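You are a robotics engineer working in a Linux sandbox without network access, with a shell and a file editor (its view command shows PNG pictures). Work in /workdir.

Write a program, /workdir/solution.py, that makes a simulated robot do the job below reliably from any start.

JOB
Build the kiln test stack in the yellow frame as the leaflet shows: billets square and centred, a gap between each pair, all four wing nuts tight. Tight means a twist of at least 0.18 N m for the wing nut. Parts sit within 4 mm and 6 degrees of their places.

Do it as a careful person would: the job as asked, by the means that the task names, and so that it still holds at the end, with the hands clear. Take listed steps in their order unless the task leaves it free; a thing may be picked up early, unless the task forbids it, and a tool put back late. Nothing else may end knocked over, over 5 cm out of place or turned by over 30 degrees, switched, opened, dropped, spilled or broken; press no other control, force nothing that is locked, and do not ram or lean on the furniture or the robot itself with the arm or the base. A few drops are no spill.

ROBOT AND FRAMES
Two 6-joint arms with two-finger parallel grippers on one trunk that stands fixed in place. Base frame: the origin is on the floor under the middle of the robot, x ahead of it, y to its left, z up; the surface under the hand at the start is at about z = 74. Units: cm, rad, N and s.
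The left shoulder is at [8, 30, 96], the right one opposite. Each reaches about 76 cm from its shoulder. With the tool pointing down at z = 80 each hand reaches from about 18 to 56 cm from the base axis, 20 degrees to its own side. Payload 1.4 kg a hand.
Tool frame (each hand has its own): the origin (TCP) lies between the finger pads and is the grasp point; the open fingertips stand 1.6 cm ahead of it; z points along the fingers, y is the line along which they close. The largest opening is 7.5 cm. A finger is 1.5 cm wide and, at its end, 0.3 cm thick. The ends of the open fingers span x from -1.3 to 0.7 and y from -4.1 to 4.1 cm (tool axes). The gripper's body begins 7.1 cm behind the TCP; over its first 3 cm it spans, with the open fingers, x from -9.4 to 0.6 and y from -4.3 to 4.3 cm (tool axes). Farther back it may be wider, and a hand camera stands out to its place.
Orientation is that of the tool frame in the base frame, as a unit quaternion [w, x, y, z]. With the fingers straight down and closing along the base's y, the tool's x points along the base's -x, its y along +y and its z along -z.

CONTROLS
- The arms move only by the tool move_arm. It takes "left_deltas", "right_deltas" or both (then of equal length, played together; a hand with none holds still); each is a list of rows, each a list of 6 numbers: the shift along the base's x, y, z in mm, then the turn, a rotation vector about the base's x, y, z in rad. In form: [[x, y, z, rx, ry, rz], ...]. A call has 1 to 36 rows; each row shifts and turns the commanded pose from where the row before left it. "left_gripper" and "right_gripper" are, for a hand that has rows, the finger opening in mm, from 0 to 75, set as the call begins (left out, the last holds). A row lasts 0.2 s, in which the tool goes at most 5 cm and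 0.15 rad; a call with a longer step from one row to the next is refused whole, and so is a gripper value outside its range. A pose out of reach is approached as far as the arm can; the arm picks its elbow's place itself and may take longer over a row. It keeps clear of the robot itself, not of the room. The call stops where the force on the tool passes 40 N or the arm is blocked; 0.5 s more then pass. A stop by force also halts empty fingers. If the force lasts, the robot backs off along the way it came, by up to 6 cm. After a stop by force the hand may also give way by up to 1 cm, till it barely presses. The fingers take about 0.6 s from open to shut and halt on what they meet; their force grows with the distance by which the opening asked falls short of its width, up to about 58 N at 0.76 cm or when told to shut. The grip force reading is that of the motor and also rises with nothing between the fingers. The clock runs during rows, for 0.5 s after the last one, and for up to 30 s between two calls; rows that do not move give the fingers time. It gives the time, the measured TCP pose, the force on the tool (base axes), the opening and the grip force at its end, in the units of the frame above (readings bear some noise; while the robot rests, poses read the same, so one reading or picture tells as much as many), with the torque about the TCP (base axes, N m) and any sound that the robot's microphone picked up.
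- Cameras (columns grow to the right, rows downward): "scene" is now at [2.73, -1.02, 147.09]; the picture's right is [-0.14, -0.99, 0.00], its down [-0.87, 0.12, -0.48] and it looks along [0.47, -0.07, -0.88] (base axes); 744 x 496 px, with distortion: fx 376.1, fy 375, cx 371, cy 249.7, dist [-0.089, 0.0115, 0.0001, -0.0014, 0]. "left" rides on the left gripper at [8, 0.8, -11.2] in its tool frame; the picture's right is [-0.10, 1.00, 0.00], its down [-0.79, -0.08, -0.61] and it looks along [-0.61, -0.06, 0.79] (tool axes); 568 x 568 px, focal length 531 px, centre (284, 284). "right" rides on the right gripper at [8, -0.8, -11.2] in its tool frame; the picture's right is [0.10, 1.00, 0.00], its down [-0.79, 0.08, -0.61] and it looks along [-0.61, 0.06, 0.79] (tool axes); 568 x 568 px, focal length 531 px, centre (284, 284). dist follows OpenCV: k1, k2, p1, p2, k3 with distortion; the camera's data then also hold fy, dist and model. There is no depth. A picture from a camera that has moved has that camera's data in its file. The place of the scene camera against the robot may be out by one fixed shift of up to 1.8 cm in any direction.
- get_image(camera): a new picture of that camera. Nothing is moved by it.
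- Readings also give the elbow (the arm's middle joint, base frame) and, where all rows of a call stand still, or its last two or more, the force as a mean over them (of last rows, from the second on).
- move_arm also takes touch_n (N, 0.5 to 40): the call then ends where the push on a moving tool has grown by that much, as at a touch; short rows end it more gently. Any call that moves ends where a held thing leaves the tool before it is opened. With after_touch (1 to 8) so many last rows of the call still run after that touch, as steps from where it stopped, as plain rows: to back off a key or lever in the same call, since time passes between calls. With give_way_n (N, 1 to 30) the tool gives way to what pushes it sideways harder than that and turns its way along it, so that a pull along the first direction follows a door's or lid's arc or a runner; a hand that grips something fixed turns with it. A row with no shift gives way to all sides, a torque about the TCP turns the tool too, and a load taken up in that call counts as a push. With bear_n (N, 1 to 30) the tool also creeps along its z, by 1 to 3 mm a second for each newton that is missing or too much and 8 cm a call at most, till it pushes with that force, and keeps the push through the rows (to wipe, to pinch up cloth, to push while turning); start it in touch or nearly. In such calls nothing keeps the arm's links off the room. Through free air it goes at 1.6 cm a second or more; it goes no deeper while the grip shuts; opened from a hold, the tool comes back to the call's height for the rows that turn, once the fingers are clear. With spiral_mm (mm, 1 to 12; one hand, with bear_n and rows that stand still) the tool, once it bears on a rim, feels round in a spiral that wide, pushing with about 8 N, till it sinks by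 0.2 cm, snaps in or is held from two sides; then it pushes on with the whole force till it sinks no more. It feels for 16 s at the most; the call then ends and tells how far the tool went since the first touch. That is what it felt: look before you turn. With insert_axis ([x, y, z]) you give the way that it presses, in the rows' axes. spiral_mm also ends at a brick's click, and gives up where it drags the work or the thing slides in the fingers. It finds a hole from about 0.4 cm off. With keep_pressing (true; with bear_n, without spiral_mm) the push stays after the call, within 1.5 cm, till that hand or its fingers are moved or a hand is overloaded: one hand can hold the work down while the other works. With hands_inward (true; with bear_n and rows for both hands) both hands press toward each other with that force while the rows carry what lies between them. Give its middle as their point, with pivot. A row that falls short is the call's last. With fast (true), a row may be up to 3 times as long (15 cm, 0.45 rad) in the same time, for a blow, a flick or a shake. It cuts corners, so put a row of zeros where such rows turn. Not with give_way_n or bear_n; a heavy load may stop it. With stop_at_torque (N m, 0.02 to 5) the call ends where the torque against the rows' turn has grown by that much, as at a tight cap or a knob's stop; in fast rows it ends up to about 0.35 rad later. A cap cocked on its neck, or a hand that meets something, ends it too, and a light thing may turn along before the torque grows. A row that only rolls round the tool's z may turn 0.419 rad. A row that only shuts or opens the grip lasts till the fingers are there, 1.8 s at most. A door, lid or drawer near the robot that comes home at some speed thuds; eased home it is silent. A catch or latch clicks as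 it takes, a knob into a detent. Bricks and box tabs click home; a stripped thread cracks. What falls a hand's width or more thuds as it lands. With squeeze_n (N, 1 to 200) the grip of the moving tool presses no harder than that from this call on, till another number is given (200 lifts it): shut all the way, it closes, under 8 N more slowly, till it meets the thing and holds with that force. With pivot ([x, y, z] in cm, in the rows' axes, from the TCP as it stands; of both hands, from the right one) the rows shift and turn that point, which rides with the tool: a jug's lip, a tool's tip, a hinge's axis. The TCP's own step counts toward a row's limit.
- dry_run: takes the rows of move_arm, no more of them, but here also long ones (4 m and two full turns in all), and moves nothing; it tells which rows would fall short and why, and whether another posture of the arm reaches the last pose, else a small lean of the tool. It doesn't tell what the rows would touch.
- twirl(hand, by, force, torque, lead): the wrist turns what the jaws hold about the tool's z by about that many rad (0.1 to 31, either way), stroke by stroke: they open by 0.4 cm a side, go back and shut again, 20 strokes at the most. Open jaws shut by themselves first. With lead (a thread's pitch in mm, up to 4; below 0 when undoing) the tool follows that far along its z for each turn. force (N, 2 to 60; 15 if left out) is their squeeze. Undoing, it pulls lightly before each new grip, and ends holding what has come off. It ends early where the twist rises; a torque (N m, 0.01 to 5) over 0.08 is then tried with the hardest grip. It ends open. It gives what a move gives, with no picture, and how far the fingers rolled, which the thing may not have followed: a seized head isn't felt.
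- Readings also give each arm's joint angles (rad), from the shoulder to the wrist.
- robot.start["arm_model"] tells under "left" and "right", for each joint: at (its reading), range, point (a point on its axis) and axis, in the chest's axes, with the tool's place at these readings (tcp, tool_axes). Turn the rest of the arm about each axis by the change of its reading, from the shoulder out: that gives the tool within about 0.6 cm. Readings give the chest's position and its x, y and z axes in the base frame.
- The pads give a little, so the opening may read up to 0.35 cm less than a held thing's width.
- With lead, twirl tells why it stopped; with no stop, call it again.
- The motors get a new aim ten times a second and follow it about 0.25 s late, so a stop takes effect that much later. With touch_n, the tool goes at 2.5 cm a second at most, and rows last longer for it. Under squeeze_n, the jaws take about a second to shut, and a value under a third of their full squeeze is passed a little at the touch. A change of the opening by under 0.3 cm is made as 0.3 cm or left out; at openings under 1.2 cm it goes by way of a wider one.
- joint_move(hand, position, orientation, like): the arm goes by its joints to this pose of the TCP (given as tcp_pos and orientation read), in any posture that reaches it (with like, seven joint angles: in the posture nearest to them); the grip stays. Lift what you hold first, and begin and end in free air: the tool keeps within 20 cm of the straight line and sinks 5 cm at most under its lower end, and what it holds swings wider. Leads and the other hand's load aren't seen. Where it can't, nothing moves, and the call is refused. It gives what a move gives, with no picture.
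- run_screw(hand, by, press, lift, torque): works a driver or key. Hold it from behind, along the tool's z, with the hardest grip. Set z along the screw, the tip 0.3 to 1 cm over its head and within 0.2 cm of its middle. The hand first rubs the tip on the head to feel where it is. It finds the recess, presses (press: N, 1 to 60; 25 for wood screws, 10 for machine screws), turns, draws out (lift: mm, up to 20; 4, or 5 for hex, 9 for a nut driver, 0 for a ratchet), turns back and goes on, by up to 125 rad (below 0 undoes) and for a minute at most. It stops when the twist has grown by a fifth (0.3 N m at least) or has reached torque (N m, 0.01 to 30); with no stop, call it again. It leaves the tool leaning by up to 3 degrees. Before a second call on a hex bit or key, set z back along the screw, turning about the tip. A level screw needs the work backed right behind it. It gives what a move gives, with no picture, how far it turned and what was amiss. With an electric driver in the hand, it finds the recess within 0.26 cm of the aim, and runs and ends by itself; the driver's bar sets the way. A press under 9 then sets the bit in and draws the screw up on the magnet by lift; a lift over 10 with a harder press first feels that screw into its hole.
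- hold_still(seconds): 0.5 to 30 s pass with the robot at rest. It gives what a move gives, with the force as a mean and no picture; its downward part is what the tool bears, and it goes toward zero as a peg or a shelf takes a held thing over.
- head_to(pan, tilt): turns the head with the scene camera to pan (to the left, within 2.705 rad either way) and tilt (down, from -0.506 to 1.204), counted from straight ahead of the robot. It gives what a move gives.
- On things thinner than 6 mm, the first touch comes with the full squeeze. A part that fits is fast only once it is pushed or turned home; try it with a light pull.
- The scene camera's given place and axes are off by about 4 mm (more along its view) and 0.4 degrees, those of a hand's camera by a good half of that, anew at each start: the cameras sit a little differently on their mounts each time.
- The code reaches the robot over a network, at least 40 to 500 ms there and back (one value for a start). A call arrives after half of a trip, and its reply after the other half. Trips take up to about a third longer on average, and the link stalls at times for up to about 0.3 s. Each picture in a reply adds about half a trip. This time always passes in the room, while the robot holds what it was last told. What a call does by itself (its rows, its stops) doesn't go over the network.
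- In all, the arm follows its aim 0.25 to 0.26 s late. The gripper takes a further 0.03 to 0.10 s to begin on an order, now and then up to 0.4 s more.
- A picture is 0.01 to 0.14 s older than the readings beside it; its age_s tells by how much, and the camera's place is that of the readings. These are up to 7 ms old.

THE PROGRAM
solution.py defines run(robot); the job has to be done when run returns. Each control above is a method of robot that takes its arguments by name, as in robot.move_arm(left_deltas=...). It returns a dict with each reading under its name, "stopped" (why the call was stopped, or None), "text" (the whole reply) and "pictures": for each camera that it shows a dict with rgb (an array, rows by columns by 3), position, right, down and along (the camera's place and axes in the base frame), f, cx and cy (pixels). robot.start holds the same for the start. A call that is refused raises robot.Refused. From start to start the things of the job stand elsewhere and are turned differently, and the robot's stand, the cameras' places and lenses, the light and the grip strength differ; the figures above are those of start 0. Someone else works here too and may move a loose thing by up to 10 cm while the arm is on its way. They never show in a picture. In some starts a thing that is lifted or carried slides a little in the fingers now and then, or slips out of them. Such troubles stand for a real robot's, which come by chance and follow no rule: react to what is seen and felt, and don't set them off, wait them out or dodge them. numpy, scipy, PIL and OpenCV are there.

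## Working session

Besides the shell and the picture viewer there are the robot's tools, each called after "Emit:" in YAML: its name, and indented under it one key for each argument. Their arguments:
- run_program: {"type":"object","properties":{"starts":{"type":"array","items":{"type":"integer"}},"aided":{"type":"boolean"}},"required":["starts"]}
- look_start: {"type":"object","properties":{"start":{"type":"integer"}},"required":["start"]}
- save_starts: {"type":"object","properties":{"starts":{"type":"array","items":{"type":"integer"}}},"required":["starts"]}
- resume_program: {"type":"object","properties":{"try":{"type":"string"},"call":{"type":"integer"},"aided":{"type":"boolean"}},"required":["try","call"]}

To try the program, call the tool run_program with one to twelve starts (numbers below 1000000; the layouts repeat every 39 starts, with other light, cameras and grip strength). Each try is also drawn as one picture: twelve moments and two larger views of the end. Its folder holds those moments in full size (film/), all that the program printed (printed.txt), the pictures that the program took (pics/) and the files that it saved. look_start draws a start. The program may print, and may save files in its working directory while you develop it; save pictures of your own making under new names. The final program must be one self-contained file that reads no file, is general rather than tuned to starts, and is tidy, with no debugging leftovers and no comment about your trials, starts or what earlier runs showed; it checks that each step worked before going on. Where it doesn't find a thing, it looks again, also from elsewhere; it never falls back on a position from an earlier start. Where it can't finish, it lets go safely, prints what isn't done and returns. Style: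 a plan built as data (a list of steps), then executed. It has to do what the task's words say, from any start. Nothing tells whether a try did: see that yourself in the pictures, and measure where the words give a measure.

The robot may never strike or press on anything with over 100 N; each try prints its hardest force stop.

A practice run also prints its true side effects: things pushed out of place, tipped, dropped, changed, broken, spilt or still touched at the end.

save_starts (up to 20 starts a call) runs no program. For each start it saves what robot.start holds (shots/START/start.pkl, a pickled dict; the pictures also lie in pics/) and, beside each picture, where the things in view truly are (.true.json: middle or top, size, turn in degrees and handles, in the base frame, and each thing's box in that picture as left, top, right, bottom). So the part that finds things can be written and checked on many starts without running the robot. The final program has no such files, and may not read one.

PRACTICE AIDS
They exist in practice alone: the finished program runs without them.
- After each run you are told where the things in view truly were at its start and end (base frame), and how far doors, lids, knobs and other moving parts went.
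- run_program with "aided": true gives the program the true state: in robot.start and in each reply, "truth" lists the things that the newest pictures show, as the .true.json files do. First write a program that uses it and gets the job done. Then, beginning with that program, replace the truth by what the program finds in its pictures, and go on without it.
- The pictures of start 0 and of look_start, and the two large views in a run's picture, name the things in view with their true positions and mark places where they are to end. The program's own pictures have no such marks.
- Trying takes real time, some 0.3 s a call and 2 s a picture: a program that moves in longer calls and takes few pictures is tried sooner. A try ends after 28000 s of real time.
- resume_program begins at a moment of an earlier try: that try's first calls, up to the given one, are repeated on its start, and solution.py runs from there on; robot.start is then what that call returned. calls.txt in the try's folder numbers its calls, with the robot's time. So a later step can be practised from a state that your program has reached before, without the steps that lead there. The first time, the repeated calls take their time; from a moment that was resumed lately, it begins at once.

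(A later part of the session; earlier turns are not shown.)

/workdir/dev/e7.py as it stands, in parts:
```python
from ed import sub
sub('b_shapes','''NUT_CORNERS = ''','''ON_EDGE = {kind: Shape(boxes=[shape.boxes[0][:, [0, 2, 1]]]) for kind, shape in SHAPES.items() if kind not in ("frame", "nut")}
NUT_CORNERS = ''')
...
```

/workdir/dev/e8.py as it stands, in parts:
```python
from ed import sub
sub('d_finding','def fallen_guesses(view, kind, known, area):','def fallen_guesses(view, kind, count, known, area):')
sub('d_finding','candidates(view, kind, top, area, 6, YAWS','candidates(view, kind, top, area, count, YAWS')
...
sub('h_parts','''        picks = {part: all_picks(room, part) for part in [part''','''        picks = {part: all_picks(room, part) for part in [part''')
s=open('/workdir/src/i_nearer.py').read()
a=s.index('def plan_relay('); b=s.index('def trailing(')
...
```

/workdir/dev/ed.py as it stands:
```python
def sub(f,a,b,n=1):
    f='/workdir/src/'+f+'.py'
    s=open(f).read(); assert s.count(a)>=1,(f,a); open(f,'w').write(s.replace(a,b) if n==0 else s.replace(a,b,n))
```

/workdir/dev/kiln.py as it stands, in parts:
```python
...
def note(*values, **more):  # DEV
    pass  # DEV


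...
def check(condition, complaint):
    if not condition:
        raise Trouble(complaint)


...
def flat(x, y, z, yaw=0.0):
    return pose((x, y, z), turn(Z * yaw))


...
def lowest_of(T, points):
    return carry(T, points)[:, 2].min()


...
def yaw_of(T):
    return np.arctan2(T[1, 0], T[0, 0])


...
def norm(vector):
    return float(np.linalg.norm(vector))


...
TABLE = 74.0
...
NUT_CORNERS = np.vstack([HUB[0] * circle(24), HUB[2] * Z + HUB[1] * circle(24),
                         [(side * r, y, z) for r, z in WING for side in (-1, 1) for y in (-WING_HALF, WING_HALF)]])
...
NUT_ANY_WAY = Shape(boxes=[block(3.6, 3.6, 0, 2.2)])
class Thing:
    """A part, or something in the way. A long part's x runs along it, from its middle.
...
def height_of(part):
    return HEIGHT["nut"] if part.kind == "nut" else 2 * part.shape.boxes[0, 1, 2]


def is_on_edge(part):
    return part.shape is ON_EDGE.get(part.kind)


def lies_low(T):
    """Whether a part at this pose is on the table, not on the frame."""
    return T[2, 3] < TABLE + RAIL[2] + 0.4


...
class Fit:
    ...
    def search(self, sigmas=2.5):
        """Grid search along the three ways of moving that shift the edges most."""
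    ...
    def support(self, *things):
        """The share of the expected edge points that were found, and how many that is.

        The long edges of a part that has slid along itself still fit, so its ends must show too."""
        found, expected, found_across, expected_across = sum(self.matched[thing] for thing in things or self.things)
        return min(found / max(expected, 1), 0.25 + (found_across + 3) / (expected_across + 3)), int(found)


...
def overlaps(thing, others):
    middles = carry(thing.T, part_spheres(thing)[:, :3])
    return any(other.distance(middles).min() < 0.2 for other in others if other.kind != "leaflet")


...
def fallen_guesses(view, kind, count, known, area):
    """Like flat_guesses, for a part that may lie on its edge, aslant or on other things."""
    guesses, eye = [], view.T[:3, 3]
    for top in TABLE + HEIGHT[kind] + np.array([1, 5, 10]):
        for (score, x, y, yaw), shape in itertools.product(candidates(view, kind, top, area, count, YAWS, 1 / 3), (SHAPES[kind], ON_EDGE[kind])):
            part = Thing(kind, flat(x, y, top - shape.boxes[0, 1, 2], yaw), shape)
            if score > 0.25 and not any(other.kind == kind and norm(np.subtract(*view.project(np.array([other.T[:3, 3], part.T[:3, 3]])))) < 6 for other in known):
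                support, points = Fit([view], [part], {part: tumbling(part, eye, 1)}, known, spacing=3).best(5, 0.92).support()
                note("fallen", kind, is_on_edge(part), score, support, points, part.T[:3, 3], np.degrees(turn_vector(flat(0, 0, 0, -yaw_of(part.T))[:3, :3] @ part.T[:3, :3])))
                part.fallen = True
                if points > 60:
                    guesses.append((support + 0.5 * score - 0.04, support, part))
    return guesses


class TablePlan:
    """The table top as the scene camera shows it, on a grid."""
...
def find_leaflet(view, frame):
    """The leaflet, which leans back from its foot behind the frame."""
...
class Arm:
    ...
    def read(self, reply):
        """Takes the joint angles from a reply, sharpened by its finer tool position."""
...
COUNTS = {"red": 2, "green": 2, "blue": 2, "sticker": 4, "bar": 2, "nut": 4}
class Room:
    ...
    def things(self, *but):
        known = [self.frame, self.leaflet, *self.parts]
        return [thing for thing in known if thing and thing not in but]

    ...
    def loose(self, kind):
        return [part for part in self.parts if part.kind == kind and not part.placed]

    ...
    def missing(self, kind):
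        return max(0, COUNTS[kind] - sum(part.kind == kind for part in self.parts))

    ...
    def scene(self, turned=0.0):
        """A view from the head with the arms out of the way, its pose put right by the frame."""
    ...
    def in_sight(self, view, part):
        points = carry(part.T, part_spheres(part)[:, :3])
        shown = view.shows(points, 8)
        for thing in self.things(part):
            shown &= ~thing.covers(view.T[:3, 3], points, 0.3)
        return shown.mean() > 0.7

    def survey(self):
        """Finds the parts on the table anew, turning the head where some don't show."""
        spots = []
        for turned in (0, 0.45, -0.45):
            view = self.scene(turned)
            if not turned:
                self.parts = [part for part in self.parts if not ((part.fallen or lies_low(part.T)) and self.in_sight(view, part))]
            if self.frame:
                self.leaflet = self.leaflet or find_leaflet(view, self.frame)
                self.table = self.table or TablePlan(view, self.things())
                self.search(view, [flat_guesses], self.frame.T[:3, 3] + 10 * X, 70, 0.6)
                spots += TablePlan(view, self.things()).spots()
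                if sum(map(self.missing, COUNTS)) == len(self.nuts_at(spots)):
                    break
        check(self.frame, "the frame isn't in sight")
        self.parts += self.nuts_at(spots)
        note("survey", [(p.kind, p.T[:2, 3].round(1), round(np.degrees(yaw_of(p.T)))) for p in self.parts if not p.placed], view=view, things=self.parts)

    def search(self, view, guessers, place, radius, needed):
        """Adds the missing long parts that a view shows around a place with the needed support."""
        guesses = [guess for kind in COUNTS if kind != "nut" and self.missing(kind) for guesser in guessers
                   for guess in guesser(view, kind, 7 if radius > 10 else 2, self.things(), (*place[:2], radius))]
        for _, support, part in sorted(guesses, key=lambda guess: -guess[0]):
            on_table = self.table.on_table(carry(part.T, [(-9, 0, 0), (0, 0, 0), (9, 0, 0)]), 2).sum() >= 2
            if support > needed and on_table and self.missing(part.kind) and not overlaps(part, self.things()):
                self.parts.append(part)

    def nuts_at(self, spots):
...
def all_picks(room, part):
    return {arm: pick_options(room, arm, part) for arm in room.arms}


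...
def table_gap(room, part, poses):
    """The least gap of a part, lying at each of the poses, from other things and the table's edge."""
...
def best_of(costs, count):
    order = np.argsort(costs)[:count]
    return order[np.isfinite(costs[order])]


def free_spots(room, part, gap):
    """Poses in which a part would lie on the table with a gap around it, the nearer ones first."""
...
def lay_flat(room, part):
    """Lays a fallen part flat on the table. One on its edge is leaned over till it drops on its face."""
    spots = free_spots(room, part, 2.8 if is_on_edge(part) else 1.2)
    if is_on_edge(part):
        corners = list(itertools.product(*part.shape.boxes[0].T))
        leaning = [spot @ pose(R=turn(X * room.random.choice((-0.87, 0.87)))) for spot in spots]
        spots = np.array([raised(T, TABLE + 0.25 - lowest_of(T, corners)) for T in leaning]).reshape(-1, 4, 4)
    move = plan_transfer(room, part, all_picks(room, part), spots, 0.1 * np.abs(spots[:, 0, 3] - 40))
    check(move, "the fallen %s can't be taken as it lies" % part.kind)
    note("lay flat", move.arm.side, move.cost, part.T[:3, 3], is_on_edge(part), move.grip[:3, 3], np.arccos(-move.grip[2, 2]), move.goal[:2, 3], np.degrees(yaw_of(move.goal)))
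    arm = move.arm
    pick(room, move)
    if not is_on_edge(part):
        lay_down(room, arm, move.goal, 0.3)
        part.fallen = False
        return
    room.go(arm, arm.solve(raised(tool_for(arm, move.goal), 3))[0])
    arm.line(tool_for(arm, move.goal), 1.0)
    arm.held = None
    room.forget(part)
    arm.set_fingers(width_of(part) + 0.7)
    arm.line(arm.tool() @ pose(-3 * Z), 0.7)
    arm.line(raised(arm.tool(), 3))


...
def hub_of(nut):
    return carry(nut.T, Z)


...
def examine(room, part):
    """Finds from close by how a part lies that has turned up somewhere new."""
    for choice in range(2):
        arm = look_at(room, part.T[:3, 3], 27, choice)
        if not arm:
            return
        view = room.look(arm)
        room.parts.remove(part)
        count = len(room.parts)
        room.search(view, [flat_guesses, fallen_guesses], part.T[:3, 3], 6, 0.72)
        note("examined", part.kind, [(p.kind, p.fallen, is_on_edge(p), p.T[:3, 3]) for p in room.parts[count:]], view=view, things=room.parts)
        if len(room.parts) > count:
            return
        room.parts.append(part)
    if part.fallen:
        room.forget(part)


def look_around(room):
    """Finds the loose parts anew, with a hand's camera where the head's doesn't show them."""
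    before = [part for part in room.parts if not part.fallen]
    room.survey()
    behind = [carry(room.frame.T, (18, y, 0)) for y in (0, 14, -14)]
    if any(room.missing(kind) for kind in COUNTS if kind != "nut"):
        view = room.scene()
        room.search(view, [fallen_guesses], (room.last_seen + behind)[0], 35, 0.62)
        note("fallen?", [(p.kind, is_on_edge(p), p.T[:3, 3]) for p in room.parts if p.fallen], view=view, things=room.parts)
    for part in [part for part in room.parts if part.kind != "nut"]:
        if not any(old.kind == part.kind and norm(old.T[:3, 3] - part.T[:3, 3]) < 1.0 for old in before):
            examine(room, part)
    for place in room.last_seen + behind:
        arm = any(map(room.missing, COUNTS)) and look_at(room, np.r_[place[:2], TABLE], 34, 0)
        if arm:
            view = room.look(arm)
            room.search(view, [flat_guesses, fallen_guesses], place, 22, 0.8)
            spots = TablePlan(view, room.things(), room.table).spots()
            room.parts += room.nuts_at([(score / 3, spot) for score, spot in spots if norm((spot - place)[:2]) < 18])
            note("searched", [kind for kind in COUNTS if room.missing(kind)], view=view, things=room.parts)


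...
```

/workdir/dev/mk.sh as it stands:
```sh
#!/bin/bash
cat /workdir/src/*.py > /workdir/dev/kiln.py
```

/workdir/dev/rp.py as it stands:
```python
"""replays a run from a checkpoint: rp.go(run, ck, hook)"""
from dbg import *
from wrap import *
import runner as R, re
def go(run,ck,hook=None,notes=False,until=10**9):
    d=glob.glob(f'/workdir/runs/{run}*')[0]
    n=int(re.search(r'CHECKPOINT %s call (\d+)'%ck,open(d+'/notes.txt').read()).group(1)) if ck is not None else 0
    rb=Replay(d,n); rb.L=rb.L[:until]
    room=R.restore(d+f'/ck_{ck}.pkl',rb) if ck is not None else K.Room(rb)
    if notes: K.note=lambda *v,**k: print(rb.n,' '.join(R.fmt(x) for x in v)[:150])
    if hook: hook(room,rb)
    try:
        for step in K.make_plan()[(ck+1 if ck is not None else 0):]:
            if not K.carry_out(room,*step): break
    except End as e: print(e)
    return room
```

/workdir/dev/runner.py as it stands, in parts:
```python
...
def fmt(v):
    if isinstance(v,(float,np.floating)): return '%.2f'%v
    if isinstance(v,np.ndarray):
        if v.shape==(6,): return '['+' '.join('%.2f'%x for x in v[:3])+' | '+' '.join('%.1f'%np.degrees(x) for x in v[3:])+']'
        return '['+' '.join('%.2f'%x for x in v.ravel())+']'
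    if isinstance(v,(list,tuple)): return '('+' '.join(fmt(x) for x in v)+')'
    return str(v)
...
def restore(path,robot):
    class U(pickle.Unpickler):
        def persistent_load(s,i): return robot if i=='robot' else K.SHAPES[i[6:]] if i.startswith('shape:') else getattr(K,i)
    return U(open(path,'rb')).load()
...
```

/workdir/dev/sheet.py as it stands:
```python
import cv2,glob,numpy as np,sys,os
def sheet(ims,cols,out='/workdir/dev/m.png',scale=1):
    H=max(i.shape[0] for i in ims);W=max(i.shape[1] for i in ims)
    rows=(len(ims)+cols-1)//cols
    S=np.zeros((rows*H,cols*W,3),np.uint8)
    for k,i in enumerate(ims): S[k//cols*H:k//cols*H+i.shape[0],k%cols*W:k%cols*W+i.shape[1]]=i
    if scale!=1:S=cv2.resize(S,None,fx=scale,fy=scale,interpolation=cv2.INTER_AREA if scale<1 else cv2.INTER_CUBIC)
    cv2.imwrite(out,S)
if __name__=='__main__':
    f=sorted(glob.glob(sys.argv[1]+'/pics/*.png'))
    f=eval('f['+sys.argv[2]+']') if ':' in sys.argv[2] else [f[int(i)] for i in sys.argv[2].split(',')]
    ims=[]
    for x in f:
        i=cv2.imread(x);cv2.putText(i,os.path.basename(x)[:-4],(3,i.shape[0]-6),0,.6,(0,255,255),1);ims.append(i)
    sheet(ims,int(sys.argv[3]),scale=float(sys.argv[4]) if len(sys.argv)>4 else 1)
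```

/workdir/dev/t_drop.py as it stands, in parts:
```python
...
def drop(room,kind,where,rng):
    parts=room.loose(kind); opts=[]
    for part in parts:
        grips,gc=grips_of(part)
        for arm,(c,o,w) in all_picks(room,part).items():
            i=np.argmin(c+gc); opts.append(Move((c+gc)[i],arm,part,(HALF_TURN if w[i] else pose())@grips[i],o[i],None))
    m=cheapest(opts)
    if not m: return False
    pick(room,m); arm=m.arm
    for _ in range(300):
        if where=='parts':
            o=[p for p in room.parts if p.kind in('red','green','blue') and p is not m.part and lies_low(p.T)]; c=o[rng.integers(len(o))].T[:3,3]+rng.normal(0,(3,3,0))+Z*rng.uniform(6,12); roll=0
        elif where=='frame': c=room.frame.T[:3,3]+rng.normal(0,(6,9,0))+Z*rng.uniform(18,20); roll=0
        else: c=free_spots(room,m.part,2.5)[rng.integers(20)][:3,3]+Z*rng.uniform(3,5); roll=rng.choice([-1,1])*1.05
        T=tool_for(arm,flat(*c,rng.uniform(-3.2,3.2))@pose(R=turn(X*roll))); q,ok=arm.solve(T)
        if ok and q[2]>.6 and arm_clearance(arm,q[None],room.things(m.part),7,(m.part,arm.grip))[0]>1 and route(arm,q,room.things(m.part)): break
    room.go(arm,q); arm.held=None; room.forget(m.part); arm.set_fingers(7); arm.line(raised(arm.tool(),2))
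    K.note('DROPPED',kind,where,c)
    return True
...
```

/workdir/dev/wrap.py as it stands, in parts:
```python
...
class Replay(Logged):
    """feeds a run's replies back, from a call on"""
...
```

View /workdir/dev/m.png

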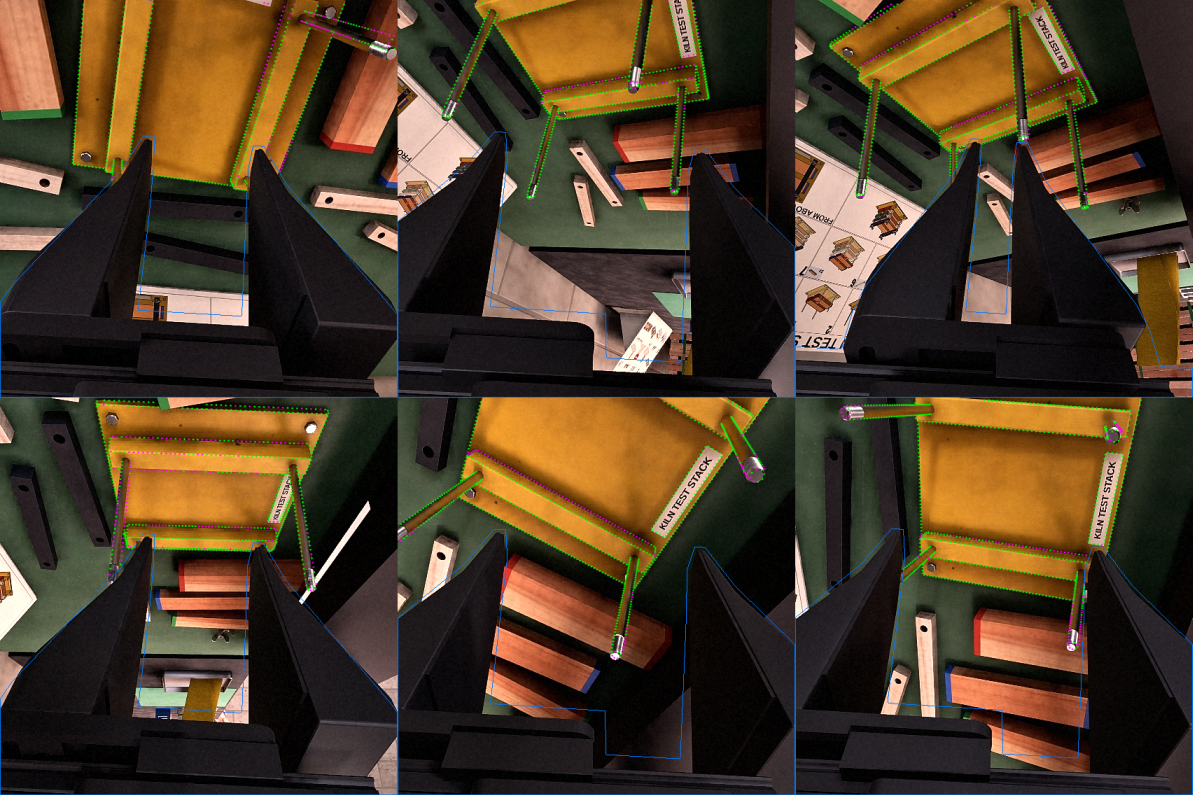

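```bash
cd /workdir/dev; python - <<'E'
import cv2
from sheet import sheet
R='/workdir/runs/037_start'
sheet([cv2.imread(R+'61/ov/006.jpg'),cv2.imread(R+'61/ov/008.jpg'),cv2.imread(R+'62/ov/006.jpg')],3,scale=0.8)
E
grep -E "^58 fallen " ../runs/037_start61/notes.txt | cut -c1-140
```

```text
58 fallen sticker False 0.76 0.87 354 [30.31 28.00 77.31] [-9.36 6.59 0.54]
58 fallen sticker True 0.76 0.77 103 [32.12 27.93 71.79] [-10.33 -0.82 -0.07]
58 fallen sticker False 0.62 0.84 351 [30.23 28.04 77.59] [-9.36 4.34 0.36]
58 fallen sticker True 0.62 0.68 249 [30.21 28.11 77.73] [7.05 5.88 -0.36]
58 fallen sticker False 0.29 0.33 111 [37.44 20.37 76.58] [0.10 -7.01 0.01]
58 fallen sticker True 0.29 0.26 76 [35.29 20.03 76.78] [-1.15 5.85 0.06]
58 fallen sticker False 0.41 0.72 315 [30.14 28.17 78.06] [-9.49 2.66 0.22]
58 fallen sticker True 0.41 0.67 257 [29.62 28.43 78.57] [-17.15 -0.47 -0.07]
58 fallen sticker False 0.35 0.49 156 [39.18 20.15 75.36] [-1.09 0.68 0.01]
58 fallen sticker True 0.35 0.56 195 [35.74 20.79 80.84] [-7.41 -3.03 -0.20]
```

View /workdir/dev/m.png

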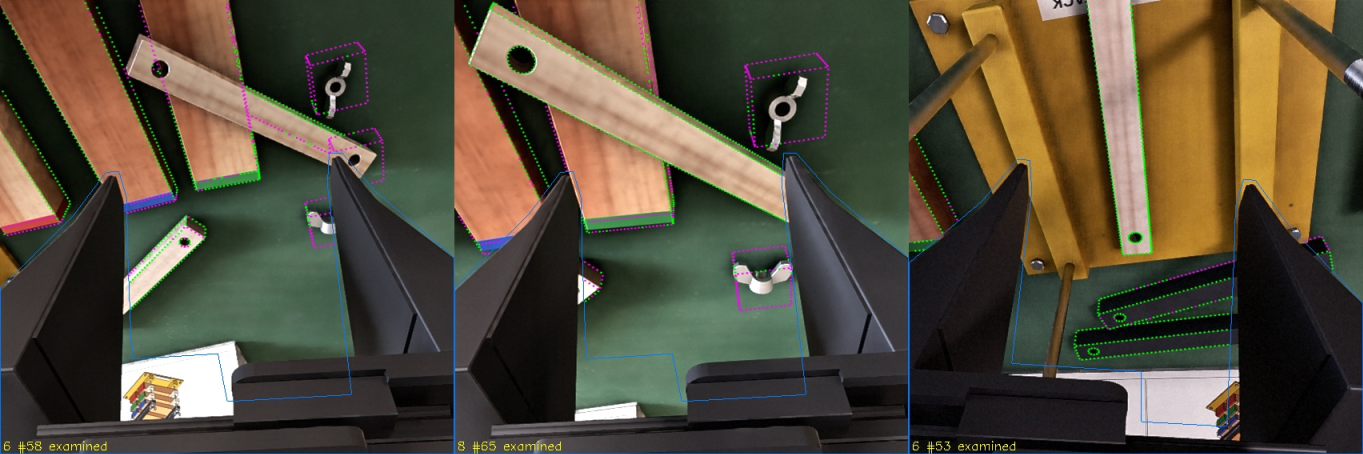

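```bash
cd /workdir/dev && python - <<'E'
from ed import sub
sub('g_scene','''        spots = []
        for turned in (0, 0.45, -0.45):
            view = self.scene(turned)
            if not turned:
                self.parts = [part for part in self.parts if not ((part.fallen or lies_low(part.T)) and self.in_sight(view, part))]
            if self.frame:
                self.leaflet = self.leaflet or find_leaflet(view, self.frame)
                self.table = self.table or TablePlan(view, self.things())
                self.search(view, [flat_guesses], self.frame.T[:3, 3] + 10 * X, 70, 0.6)
                spots += TablePlan(view, self.things()).spots()
                if sum(map(self.missing, COUNTS)) == len(self.nuts_at(spots)):
                    break
        check(self.frame, "the frame isn't in sight")
        self.parts += self.nuts_at(spots)
''','''        views, known = [], [hub_of(nut) for nut in self.loose("nut")]

        def nuts():
            spots = [spot for view in views for spot in TablePlan(view, self.things()).spots()]
            return self.nuts_at([(score * (1 + 2 * any(norm(place - old) < 1.5 for old in known)), place) for score, place in spots])

        for turned in (0, 0.45, -0.45):
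            view = self.scene(turned)
            if not turned:
                self.parts = [part for part in self.parts if not ((part.fallen or lies_low(part.T)) and self.in_sight(view, part))]
            if self.frame:
                views.append(view)
                self.leaflet = self.leaflet or find_leaflet(view, self.frame)
                self.table = self.table or TablePlan(view, self.things())
                self.search(view, [flat_guesses], self.frame.T[:3, 3] + 10 * X, 70, 0.6)
                if sum(map(self.missing, COUNTS)) == len(nuts()):
                    break
        check(views, "the frame isn't in sight")
        for view, place in itertools.product(views, self.last_seen):
            self.search(view, [fallen_guesses], place, 35, 0.62)
        self.parts += nuts()
''')
sub('g_scene','''            if support > needed and on_table and self.missing(part.kind) and not overlaps(part, self.things()):
                self.parts.append(part)
''','''            vague = [nut for nut in self.parts if nut.shape is NUT_ANY_WAY]
            if support > needed and on_table and self.missing(part.kind) and not overlaps(part, self.things(*vague)):
                self.parts = [other for other in self.parts if not (other in vague and overlaps(part, [other]))] + [part]
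''')
sub('g_scene','''        room.parts.remove(part)
        count = len(room.parts)
''','''        room.parts.remove(part)
        count = len(room.parts)
''') if False else None
sub('z_plan','''        room.parts.remove(part)
        count = len(room.parts)
        room.search(view, [flat_guesses, fallen_guesses], part.T[:3, 3], 6, 0.72)
        note("examined", part.kind, [(p.kind, p.fallen, is_on_edge(p), p.T[:3, 3]) for p in room.parts[count:]], view=view, things=room.parts)
        if len(room.parts) > count:
            return
''','''        room.parts.remove(part)
        found = room.search(view, [flat_guesses, fallen_guesses], part.T[:3, 3], 6, 0.72)
        note("examined", part.kind, [(p.kind, p.fallen, is_on_edge(p), p.T[:3, 3]) for p in found], view=view, things=room.parts)
        if found:
            return
''')
sub('g_scene','''        """Adds the missing long parts that a view shows around a place with the needed support."""
''','''        """Adds the missing long parts that a view shows around a place with the needed support, and gives them."""
        before = self.parts
''')
sub('g_scene','''overlaps(part, [other]))] + [part]
''','''overlaps(part, [other]))] + [part]
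        return [part for part in self.parts if part not in before]
''')
sub('z_plan','''    if any(room.missing(kind) for kind in COUNTS if kind != "nut"):
        view = room.scene()
        room.search(view, [fallen_guesses], (room.last_seen + behind)[0], 35, 0.62)
        note("fallen?", [(p.kind, is_on_edge(p), p.T[:3, 3]) for p in room.parts if p.fallen], view=view, things=room.parts)
''','')
sub('d_finding','''                part.fallen = True
                if points > 60:
''','''                part.fallen = True
                if points > 60 and lowest_of(part.T, corners_of(part)) > TABLE - 0.04 * norm(part.T[:3, 3] - eye):
''')
sub('b_shapes','''def is_on_edge(part):''','''def corners_of(part):
    return NUT_CORNERS if part.kind == "nut" else np.array(list(itertools.product(*part.shape.boxes[0].T)))


def is_on_edge(part):''')
sub('i_nearer','''        corners = list(itertools.product(*part.shape.boxes[0].T))
''','')
sub('i_nearer','lowest_of(T, corners))','lowest_of(T, corners_of(part)))')
E
bash mk.sh
cat > smoke2.py <<'E'
from rp import *
for run,ck in(('037_start62',100),('037_start61',101),('037_start60',101)):
    rb=Replay(run,0); room=R.restore(glob.glob('/workdir/runs/'+run)[0]+f'/ck_{ck}.pkl',rb)
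    for kind in('sticker','red'):
        p=room.loose(kind)[0]
        t=time.time(); print(run,kind,[len(free_spots(room,p,g)) for g in(.6,1.2,2,2.8)],round(time.time()-t,1),room.table.low,room.table.high)
E
python smoke2.py
```

```text
037_start62 sticker [106, 87, 67, 59] 0.2 [ 26.25 -75.25] [94.75 53.75]
037_start62 red [69, 39, 30, 18] 0.2 [ 26.25 -75.25] [94.75 53.75]
037_start61 sticker [120, 120, 120, 120] 0.2 [ 18.5  -75.25] [83.5  53.25]
037_start61 red [120, 120, 114, 108] 0.2 [ 18.5  -75.25] [83.5  53.25]
037_start60 sticker [120, 120, 120, 110] 0.2 [ 24.  -54.5] [94.5 75. ]
037_start60 red [36, 21, 9, 2] 0.2 [ 24.  -54.5] [94.5 75. ]
```

```bash
cd /workdir/dev && python - <<'E'
from ed import sub
sub('g_scene','''        for view, place in itertools.product(views, self.last_seen):
            self.search(view, [fallen_guesses], place, 35, 0.62)
''','''        for view in views if self.setbacks else ():
            self.search(view, [fallen_guesses], (self.last_seen + [self.frame.T[:3, 3]])[0], 35, 0.62)
''')
sub('i_nearer','''    z, wide = TABLE + height_of(part) / 2, 32 if lies_low(part.T) else 45
    spots = np.array([flat(*values) for values in room.random.uniform((28, y - wide, z, -1.3), (56, y + wide, z, 1.3), (1500, 4))])
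    spots = spots[table_gap(room, part, spots) > gap]
    return spots[np.argsort(np.linalg.norm(spots[:, :2, 3] - (x, y), axis=1) + room.random.uniform(0, 25, len(spots)))[:120]]
''','''    z = TABLE + height_of(part) / 2
    spots = np.array([flat(*values) for values in room.random.uniform((26, -66, z, -1.6), (58, 66, z, 1.6), (8000, 4))])
    spots = spots[table_gap(room, part, spots) > gap]
    return spots[np.argsort(np.linalg.norm(spots[:, :2, 3] - (x, y), axis=1) + room.random.uniform(0, 50, len(spots)))[:200]]
''')
sub('i_nearer','best_of(costs + grip_costs, 4 if len(spots) else 0)','best_of(costs + grip_costs, 6 if len(spots) else 0)')
E
bash mk.sh; python smoke2.py
cat > smoke3.py <<'E'
from rp import *
run='037_start62'
rb=Replay(run,0); room=R.restore(glob.glob('/workdir/runs/'+run)[0]+f'/ck_100.pkl',rb)
p=Thing('sticker',flat(45.48,-11.67,75.64,np.radians(175.6))); p.fallen=True; room.parts.append(p)
class Stop(Exception): pass
def stop(*a,**k): raise Stop
K.pick=stop
K.note=lambda *v,**k: print(' '.join(R.fmt(x) for x in v)[:150])
for a,(c,o,w) in all_picks(room,p).items(): print(a.side,np.isfinite(c).sum(),c.min())
for i in range(4):
    t=time.time()
    try: K.lay_flat(room,p)
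    except Stop: print('planned',time.time()-t)
    except Trouble as e: print(e)
E
python smoke3.py
```

```text
037_start62 sticker [200, 200, 200, 200] 1.1 [ 26.25 -75.25] [94.75 53.75]
037_start62 red [200, 200, 136, 84] 1.2 [ 26.25 -75.25] [94.75 53.75]
037_start61 sticker [200, 200, 200, 200] 1.1 [ 18.5  -75.25] [83.5  53.25]
037_start61 red [200, 200, 200, 200] 1.1 [ 18.5  -75.25] [83.5  53.25]
037_start60 sticker [200, 200, 200, 200] 1.1 [ 24.  -54.5] [94.5 75. ]
037_start60 red [200, 200, 194, 137] 1.1 [ 24.  -54.5] [94.5 75. ]
left 62 0.10687266240453007
right 138 0.0
lay flat right 1.55 [45.48 -11.67 75.64] False [2.44 -0.00 1.11] 0.30 [31.87 -15.19] -104.76
planned 1.9235291481018066
lay flat right 1.37 [45.48 -11.67 75.64] False [2.44 -0.00 1.11] 0.30 [33.31 -7.65] -88.33
planned 1.9506855010986328
lay flat left 1.58 [45.48 -11.67 75.64] False [1.61 -0.00 1.10] 0.54 [33.33 -14.05] 92.97
planned 1.882901906967163
lay flat left 1.49 [45.48 -11.67 75.64] False [1.61 -0.00 1.10] 0.54 [33.96 -12.80] 91.90
planned 1.9230270385742188
```

```bash
cd /workdir/dev && python - <<'E'
s=open('t_drop.py').read()
s=s.replace("c=free_spots(room,m.part,2.5)[rng.integers(20)][:3,3]+Z*rng.uniform(3,5); roll=rng.choice([-1,1])*1.05","S_=fs[rng.integers(len(fs))]; c=S_[:3,3]+Z*rng.uniform(3,7); roll=rng.choice([-1,1])*1.35")
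s=s.replace("    for _ in range(300):","    fs=free_spots(room,m.part,2.5)\n    for _ in range(600):")
s=s.replace("flat(*c,rng.uniform(-3.2,3.2))","flat(*c,yaw_of(S_)+np.pi*rng.integers(2) if where=='edge' else rng.uniform(-3.2,3.2))")
import re
s=re.sub(r"    S=\[\[.*\n","    S=[[('sticker','edge'),('sticker','edge'),('red','edge')],[('sticker','edge'),('bar','edge'),('sticker','parts')],[('sticker','edge'),('bar','edge'),('green','edge')]][robot.number%3]\n",s)
open('t_drop.py','w').write(s)
E
cp t_drop.py ../solution.py
```

```text
(no output)
```

Emit:
run_program:
  starts: [60,61,62]

```text
start 60: the program ran to its end; ended at 271 s after 108 calls; force stops 1, the hardest at 40 N; side effects: none; picture: runs/038_start60/film.png
truly, at the start (base frame, cm): red-ended billet middle [35.9, 28.4, 75.5], turned 5.0 degrees; red-ended billet middle [38.0, -17.0, 75.5], turned 5.0 degrees; drilled sticker middle [54.8, 36.2, 74.8], turned 1.0 degrees; drilled sticker middle [53.9, -13.4, 74.8], turned 3.0 degrees; green-ended billet middle [38.4, -7.2, 75.2], turned 7.0 degrees; green-ended billet middle [36.2, 44.9, 75.2], turned 3.0 degrees; drilled sticker middle [63.3, 45.3, 74.8], turned 157.0 degrees; drilled sticker middle [68.8, -27.5, 74.8], turned -154.0 degrees; blue-ended billet middle [39.8, 37.2, 74.9], turned 2.0 degrees; blue-ended billet middle [38.5, -25.0, 74.9], turned 2.0 degrees; clamp bar middle [58.7, 12.0, 74.9], turned -1.0 degrees; clamp bar middle [64.1, 20.3, 74.9], turned -8.0 degrees; wing nut middle [30.2, 55.6, 74.8], turned 98.0 degrees; wing nut middle [49.7, 52.0, 75.1], turned -27.0 degrees; wing nut middle [40.2, -37.9, 75.1], turned -30.0 degrees; wing nut middle [53.8, -35.1, 74.8], turned 155.0 degrees
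truly, at the end (base frame, cm): red-ended billet middle [57.9, 65.2, 75.5], turned -55.0 degrees; red-ended billet middle [38.0, -17.0, 75.5], turned 5.0 degrees; drilled sticker middle [56.3, 38.8, 74.8], turned 1.0 degrees; drilled sticker middle [39.3, -43.2, 74.8], turned -106.0 degrees; green-ended billet middle [38.4, -7.2, 75.2], turned 7.0 degrees; green-ended billet middle [36.2, 44.9, 75.2], turned 3.0 degrees; drilled sticker middle [63.5, 45.4, 74.8], turned 159.0 degrees; drilled sticker middle [68.8, -27.5, 74.8], turned -154.0 degrees; blue-ended billet middle [39.8, 37.2, 74.9], turned 2.0 degrees; blue-ended billet middle [38.5, -25.0, 74.9], turned 2.0 degrees; clamp bar middle [58.7, 12.0, 74.9], turned -1.0 degrees; clamp bar middle [64.1, 20.3, 74.9], turned -8.0 degrees; wing nut middle [30.2, 55.6, 74.8], turned 98.0 degrees; wing nut middle [49.7, 52.0, 75.1], turned -27.0 degrees; wing nut middle [40.2, -37.9, 75.1], turned -30.0 degrees; wing nut middle [53.8, -35.1, 74.8], turned 155.0 degrees
missing []
sticker edge the sticker isn't where it was
sticker edge attempt 2 missing [] cpu 7
staging the fingers met something
sticker edge attempt 1 missing [] cpu 2
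red edge the fallen red can't be taken as it lies
red edge attempt 2 missing [] cpu 7

start 61: the program ran to its end; ended at 758 s after 249 calls; force stops 0; side effects: none; picture: runs/038_start61/film.png
truly, at the start (base frame, cm): red-ended billet middle [25.0, 7.5, 75.5], turned 0.0 degrees; red-ended billet middle [29.1, -36.2, 75.5], turned 7.0 degrees; drilled sticker middle [47.6, 36.5, 74.8], turned 2.0 degrees; drilled sticker middle [42.9, -39.4, 74.8], turned 2.0 degrees; green-ended billet middle [27.9, -27.4, 75.2], turned 1.0 degrees; green-ended billet middle [25.4, 25.2, 75.2], turned -3.0 degrees; drilled sticker middle [45.6, 12.4, 74.8], turned 35.0 degrees; drilled sticker middle [55.3, -37.6, 74.8], turned 28.0 degrees; blue-ended billet middle [26.2, 17.0, 74.9], turned 2.0 degrees; blue-ended billet middle [27.5, -44.7, 74.9], turned 0.0 degrees; clamp bar middle [46.9, -14.5, 74.9], turned 3.0 degrees; clamp bar middle [52.9, -12.5, 74.9], turned -1.0 degrees; wing nut middle [30.2, 33.9, 75.1], turned -25.0 degrees; wing nut middle [42.2, 32.3, 74.8], turned -97.0 degrees; wing nut middle [33.1, -55.8, 75.1], turned -16.0 degrees; wing nut middle [32.3, -50.9, 74.8], turned -10.0 degrees
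truly, at the end (base frame, cm): red-ended billet middle [25.0, 7.5, 75.5], turned 0.0 degrees; red-ended billet middle [29.1, -36.2, 75.5], turned 7.0 degrees; drilled sticker middle [52.7, 53.1, 75.1], turned -72.0 degrees; drilled sticker middle [29.4, -35.1, 77.8], turned 176.0 degrees; green-ended billet middle [27.9, -27.4, 75.2], turned 1.0 degrees; green-ended billet middle [25.4, 25.2, 75.2], turned -3.0 degrees; drilled sticker middle [45.6, 12.4, 74.8], turned 35.0 degrees; drilled sticker middle [55.3, -37.6, 74.8], turned 28.0 degrees; blue-ended billet middle [26.2, 17.0, 74.9], turned 2.0 degrees; blue-ended billet middle [27.5, -44.7, 74.9], turned 0.0 degrees; clamp bar middle [46.9, -14.5, 74.9], turned 3.0 degrees; clamp bar middle [57.5, -59.4, 74.9], turned -177.0 degrees; wing nut middle [30.2, 33.9, 75.1], turned -25.0 degrees; wing nut middle [42.2, 32.3, 74.8], turned -97.0 degrees; wing nut middle [33.1, -55.8, 75.1], turned -16.0 degrees; wing nut middle [32.3, -50.9, 74.8], turned -10.0 degrees
missing []
sticker edge the fingers missed the sticker
sticker edge the sticker isn't where it was
sticker edge the sticker isn't where it was
bar edge the sticker isn't where it was
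bar edge the sticker isn't where it was
bar edge the fallen sticker can't be taken as it lies
sticker parts the fallen sticker can't be taken as it lies
sticker parts the sticker isn't where it was
sticker parts the sticker isn't where it was

start 62: the program ran to its end; ended at 271 s after 107 calls; force stops 0; side effects: none; picture: runs/038_start62/film.png
truly, at the start (base frame, cm): red-ended billet middle [45.1, 8.6, 75.5], turned 0.0 degrees; red-ended billet middle [44.4, -35.0, 75.5], turned 0.0 degrees; drilled sticker middle [58.5, 17.8, 74.8], turned -4.0 degrees; drilled sticker middle [58.2, -33.0, 74.8], turned 6.0 degrees; green-ended billet middle [43.1, -27.8, 75.2], turned -1.0 degrees; green-ended billet middle [43.6, 25.8, 75.2], turned 10.0 degrees; drilled sticker middle [66.2, 19.0, 74.8], turned 14.0 degrees; drilled sticker middle [66.5, -43.9, 74.8], turned 7.0 degrees; blue-ended billet middle [43.7, 16.2, 74.9], turned -1.0 degrees; blue-ended billet middle [41.4, -44.0, 74.9], turned -12.0 degrees; clamp bar middle [61.8, -6.6, 74.9], turned -167.0 degrees; clamp bar middle [67.9, -9.7, 74.9], turned 1.0 degrees; wing nut middle [36.9, 34.0, 75.1], turned -22.0 degrees; wing nut middle [51.1, 35.4, 75.1], turned -40.0 degrees; wing nut middle [38.5, -53.2, 75.1], turned 12.0 degrees
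truly, at the end (base frame, cm): red-ended billet middle [45.1, 8.6, 75.5], turned 0.0 degrees; red-ended billet middle [44.4, -35.0, 75.5], turned 0.0 degrees; drilled sticker middle [58.5, 17.8, 74.8], turned -4.0 degrees; drilled sticker middle [40.8, -60.5, 74.8], turned 142.0 degrees; green-ended billet middle [43.1, -27.8, 75.2], turned -1.0 degrees; green-ended billet middle [40.7, 28.9, 75.2], turned -1.0 degrees; drilled sticker middle [66.2, 19.0, 74.8], turned 14.0 degrees; drilled sticker middle [66.5, -43.9, 74.8], turned 7.0 degrees; blue-ended billet middle [43.7, 16.2, 74.9], turned -1.0 degrees; blue-ended billet middle [41.4, -44.0, 74.9], turned -12.0 degrees; clamp bar middle [50.9, 42.8, 74.9], turned -64.0 degrees; clamp bar middle [68.9, -9.6, 74.9], turned 4.0 degrees; wing nut middle [36.9, 34.0, 75.1], turned -22.0 degrees; wing nut middle [51.1, 35.4, 75.1], turned -40.0 degrees; wing nut middle [38.5, -53.2, 75.1], turned 12.0 degrees; wing nut middle [54.2, -56.1, 75.1], turned -41.0 degrees
missing []
sticker edge attempt 1 missing [] cpu 7
bar edge attempt 1 missing [] cpu 3
green edge attempt 1 missing [] cpu 9
```

```bash
cd /workdir/runs; for s in 60 61; do echo == $s; grep -vE "candidate|settle|^[0-9]+ fit|^[0-9]+ fallen [a-z]|survey|scene|held" 038_start$s/notes.txt | cut -c1-150 | sed -n '2,48p'; done
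```

```text
== 60
28 CHECKPOINT 0 call 28 t 72.80
30 found sticker True [55.70 -13.49 74.80] 93.24 <2>
33 closed 2.11 [-1.80 -0.50 1.10]
39 DROPPED sticker edge [40.74 -45.03 80.09]
39 CHECKPOINT 100 call 39 t 98.30
46 examined sticker ((sticker True True [36.55 -40.87 81.34])) <5>
46 lay flat right 0.80 [36.55 -40.87 81.34] True [1.61 -0.00 1.35] 0.54 [38.98 -43.74] 178.96
48 found sticker False [36.55 -40.87 81.34] 131.67 <6>
48 TROUBLE the sticker isn't where it was
55 examined sticker ((sticker True False [41.15 -43.97 75.34])) <8>
55 lay flat right 0.77 [41.15 -43.97 75.34] False [1.61 -0.00 1.10] 0.54 [40.90 -43.57] 163.81
57 found sticker True [41.05 -43.90 75.42] 131.52 <9>
60 closed 2.11 [0.60 1.10 0.00]
68 down [0.31 -0.13 0.53 | -0.3 -0.6 0.1] [-1.00 0.20 7.90]
73 found sticker True [58.00 38.90 74.80] 90.97 <13>
75 CHECKPOINT 101 call 75 t 179.50
82 found red True [37.57 28.46 75.50] 5.33 <15>
86 closed 5.17 [-0.10 0.50 -0.70]
91 DROPPED red edge [56.67 63.88 80.28]
91 CHECKPOINT 102 call 91 t 217.00
99 examined red ((red True False [59.60 65.32 75.69])) <18>
99 TROUBLE the fallen red can't be taken as it lies
106 examined red ((red False False [59.77 65.48 75.50])) <20>
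== 61
36 CHECKPOINT 0 call 36 t 89.80
40 found sticker True [47.29 35.87 74.80] 92.38 <2>
44 closed 2.11 [-1.50 0.00 0.40]
49 DROPPED sticker edge [52.47 50.32 81.68]
49 CHECKPOINT 100 call 49 t 125.10
60 examined sticker () <5>
62 examined sticker () <6>
64 searched (sticker) <7>
66 searched () <8>
66 lay flat left 1.97 [58.30 0.15 85.22] False [1.69 -0.00 1.05] 0.66 [44.08 4.88] 139.08
68 found sticker True [58.60 0.46 85.05] 166.36 <9>
73 closed 0.00 [0.80 0.10 0.30]
73 TROUBLE the fingers missed the sticker
85 examined sticker () <11>
87 examined sticker () <12>
89 searched (sticker) <13>
92 searched () <14>
92 lay flat left 7.51 [57.35 -7.02 79.36] True [9.09 -0.00 1.30] 0.66 [44.41 40.08] -160.29
97 found sticker False [57.35 -7.02 79.36] 171.23 <15>
97 TROUBLE the sticker isn't where it was
110 examined sticker ((sticker True False [58.09 9.12 84.12])) <17>
110 lay flat left 3.05 [58.09 9.12 84.12] False [-3.79 0.00 1.05] 0.66 [49.17 25.90] -80.82
112 found sticker False [58.09 9.12 84.12] 1.07 <18>
112 TROUBLE the sticker isn't where it was
116 found bar True [53.27 -13.55 74.90] 89.69 <19>
119 closed 2.17 [-0.20 -0.20 1.00]
125 DROPPED bar edge [56.31 -61.86 79.92]
125 CHECKPOINT 101 call 125 t 372.60
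137 examined bar ((bar False False [58.45 -60.81 74.90])) <22>
139 examined sticker () <23>
141 examined sticker () <24>
143 searched () <25>
143 lay flat right 1.43 [40.62 -37.27 79.31] False [1.61 -0.00 1.10] 0.54 [41.41 -59.12] 113.62
145 found sticker False [40.62 -37.27 79.31] 90.97 <26>
145 TROUBLE the sticker isn't where it was
157 examined sticker () <28>
161 examined sticker () <29>
163 searched (sticker) <30>
166 searched () <31>
166 lay flat right 2.22 [52.39 -19.04 84.80] False [-1.69 0.00 1.05] 0.66 [39.98 -60.20] 44.82
168 found sticker False [52.39 -19.04 84.80] 51.84 <32>
168 TROUBLE the sticker isn't where it was
181 examined sticker ((sticker True False [61.50 -4.14 75.08])) <34>
181 TROUBLE the fallen sticker can't be taken as it lies
185 found sticker True [43.47 -41.08 74.80] 92.82 <35>
188 closed 2.11 [0.90 0.70 0.30]
194 DROPPED sticker parts [29.98 -36.31 86.89]
```

```bash
cd /workdir/dev; python - <<'E'
import cv2
from sheet import sheet
R='/workdir/runs/038_start'
sheet([cv2.imread(R+f'{s}/ov/{i:03d}.jpg') for s,i in((60,4),(61,4),(60,5),(60,13),(61,8),(61,17))],2,scale=0.75)
E
grep -E "^(4[0-6]) (fallen|candidate) sticker" ../runs/038_start60/notes.txt | cut -c1-110|head -20; echo; grep -E "^(5[0-8]) (fallen|candidate) sticker" ../runs/038_start61/notes.txt | cut -c1-110 | awk '$2=="candidate" || $6>0.55'|head -30
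```

```text
44 candidate sticker 0.96 0.99 93 [-0.01 -1.00 -0.00 56.56 1.00 -0.01 0.00 36.29 -0.00 -0.00 1.00 74.80 0.00 0
44 candidate sticker 0.95 0.92 84 [-0.43 -0.90 -0.00 70.58 0.90 -0.43 0.00 -27.50 -0.00 -0.00 1.00 74.80 0.00 
44 candidate sticker 0.95 0.88 77 [0.38 -0.92 -0.00 65.07 0.92 0.38 -0.00 45.41 0.00 -0.00 1.00 74.80 0.00 0.0
44 candidate sticker 0.95 1.00 97 [-0.67 -0.75 -0.00 40.97 0.75 -0.67 -0.00 -43.62 0.00 -0.00 1.00 74.80 0.00 
44 candidate sticker 0.66 0.30 35 [-0.00 -1.00 -0.00 22.10 1.00 -0.00 -0.00 15.55 0.00 -0.00 1.00 74.80 0.00 0
44 candidate sticker 0.49 0.13 8 [-0.98 -0.21 -0.00 102.45 0.21 -0.98 0.00 -21.88 -0.00 0.00 1.00 74.80 0.00 0
44 candidate sticker 0.46 0.41 30 [0.00 -1.00 -0.00 94.70 1.00 0.00 -0.00 -28.59 0.00 -0.00 1.00 74.80 0.00 0.
46 candidate sticker 0.84 0.62 271 [-0.67 -0.74 -0.00 41.58 0.74 -0.67 0.00 -44.48 -0.00 0.00 1.00 74.80 0.00 
46 fallen sticker False 0.81 0.80 365 [40.52 -43.80 77.09] [-14.62 -5.81 -0.75]
46 fallen sticker True 0.81 0.67 245 [40.29 -43.76 75.25] [-8.75 -3.25 -0.25]
46 fallen sticker False 0.27 0.34 129 [43.89 -48.00 76.42] [4.20 10.61 -0.39]
46 fallen sticker True 0.27 0.27 71 [43.88 -48.74 75.46] [-3.28 -11.19 -0.32]
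46 fallen sticker False 0.65 0.74 377 [39.59 -43.04 77.48] [-8.75 1.47 0.11]
46 fallen sticker True 0.65 0.94 372 [36.55 -40.87 81.34] [-4.25 1.15 0.04]
46 fallen sticker False 0.26 0.45 280 [41.25 -45.85 79.33] [11.26 2.88 -0.28]
46 fallen sticker True 0.26 0.32 87 [42.52 -48.74 79.82] [-10.76 -4.81 -0.45]
46 fallen sticker False 0.41 0.80 362 [40.45 -43.78 77.23] [-14.62 -6.19 -0.80]
46 fallen sticker True 0.41 0.85 333 [39.57 -44.26 81.45] [-4.27 1.23 0.05]

54 candidate sticker 0.97 0.95 109 [-0.05 -1.00 -0.00 43.42 1.00 -0.05 0.00 -40.45 -0.00 -0.00 1.00 74.80 0.00
54 candidate sticker 0.97 0.93 112 [-0.58 -0.81 -0.00 45.80 0.81 -0.58 0.00 11.40 -0.00 0.00 1.00 74.80 0.00 0
54 candidate sticker 0.95 0.93 99 [-0.48 -0.88 -0.00 55.91 0.88 -0.48 0.00 -38.55 -0.00 0.00 1.00 74.80 0.00 0
54 candidate sticker 0.94 0.79 81 [-0.95 -0.30 -0.00 52.74 0.30 -0.95 -0.00 52.46 -0.00 -0.00 1.00 74.80 0.00 
54 candidate sticker 0.51 0.08 6 [-0.99 -0.16 0.00 92.17 0.16 -0.99 -0.00 -32.14 0.00 0.00 1.00 74.80 0.00 0.0
54 candidate sticker 0.48 0.34 29 [-0.00 -1.00 0.00 84.72 1.00 -0.00 0.00 -38.66 -0.00 0.00 1.00 74.80 0.00 0.
54 candidate sticker 0.46 0.60 71 [1.00 -0.01 0.00 28.97 0.01 1.00 0.00 -44.49 -0.00 -0.00 1.00 74.80 0.00 0.0
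56 candidate sticker 0.93 0.80 82 [-0.95 -0.30 -0.00 52.75 0.30 -0.95 -0.00 52.36 -0.00 -0.00 1.00 74.80 0.00 
56 candidate sticker 0.51 0.08 5 [-0.98 -0.21 0.00 92.28 0.21 -0.98 -0.00 -32.77 0.00 0.00 1.00 74.80 0.00 0.0
56 candidate sticker 0.48 0.36 30 [0.00 -1.00 -0.00 84.64 1.00 0.00 -0.00 -38.82 0.00 -0.00 1.00 74.80 0.00 0.
56 candidate sticker 0.48 0.00 0 [-0.21 -0.98 0.00 -13.69 0.98 -0.21 -0.00 21.20 0.00 0.00 1.00 74.80 0.00 0.0
56 candidate sticker 0.47 0.32 26 [-0.00 -1.00 -0.00 84.98 1.00 -0.00 0.00 -59.16 -0.00 -0.00 1.00 74.80 0.00 
56 candidate sticker 0.42 0.00 0 [-0.99 -0.16 -0.00 107.29 0.16 -0.99 0.00 -37.11 -0.00 0.00 1.00 74.80 0.00 0
56 candidate sticker 0.37 0.00 0 [0.11 -0.99 0.00 -13.02 0.99 0.11 0.00 28.88 -0.00 0.00 1.00 74.80 0.00 0.00 
58 candidate sticker 0.50 0.02 2 [-0.99 -0.16 0.00 92.05 0.16 -0.99 0.00 -31.11 0.00 0.00 1.00 74.80 0.00 0.00
58 candidate sticker 0.49 0.00 0 [-0.97 -0.26 -0.00 108.64 0.26 -0.97 0.00 -34.45 -0.00 0.00 1.00 74.80 0.00 0
58 candidate sticker 0.47 0.33 29 [0.01 -1.00 -0.00 84.56 1.00 0.01 -0.00 -37.87 0.00 -0.00 1.00 74.80 0.00 0.
58 candidate sticker 0.41 0.26 24 [-0.09 -1.00 0.00 84.22 1.00 -0.09 -0.00 -50.39 0.00 -0.00 1.00 74.80 0.00 0
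58 fallen sticker False 0.95 0.83 86 [52.38 51.91 75.50] [-4.05 0.70 0.02]
58 fallen sticker True 0.95 0.97 84 [52.34 51.95 75.47] [3.91 0.36 -0.01]
58 fallen sticker False 0.52 0.58 66 [40.98 17.05 75.90] [-2.47 8.36 0.18]
58 fallen sticker True 0.52 0.59 55 [40.27 17.42 76.55] [6.96 8.29 -0.51]
58 fallen sticker True 0.40 0.60 43 [83.03 60.04 75.31] [-6.87 8.37 0.50]
58 fallen sticker True 0.35 0.57 51 [42.79 53.07 75.30] [0.91 11.56 -0.09]
58 fallen sticker False 0.35 0.64 23 [30.66 69.81 75.47] [4.19 0.62 -0.02]
58 fallen sticker True 0.35 0.76 22 [30.95 69.85 75.37] [-0.84 -0.37 -0.00]
58 fallen sticker False 0.95 0.80 87 [49.28 48.61 79.99] [16.10 -4.63 0.66]
58 fallen sticker True 0.95 0.94 85 [50.14 49.61 78.63] [2.58 -4.39 0.10]
58 fallen sticker True 0.43 0.60 40 [78.50 68.87 79.39] [-21.01 -3.58 -0.66]
58 fallen sticker True 0.37 0.63 63 [41.67 52.09 78.93] [0.39 12.67 -0.04]
```

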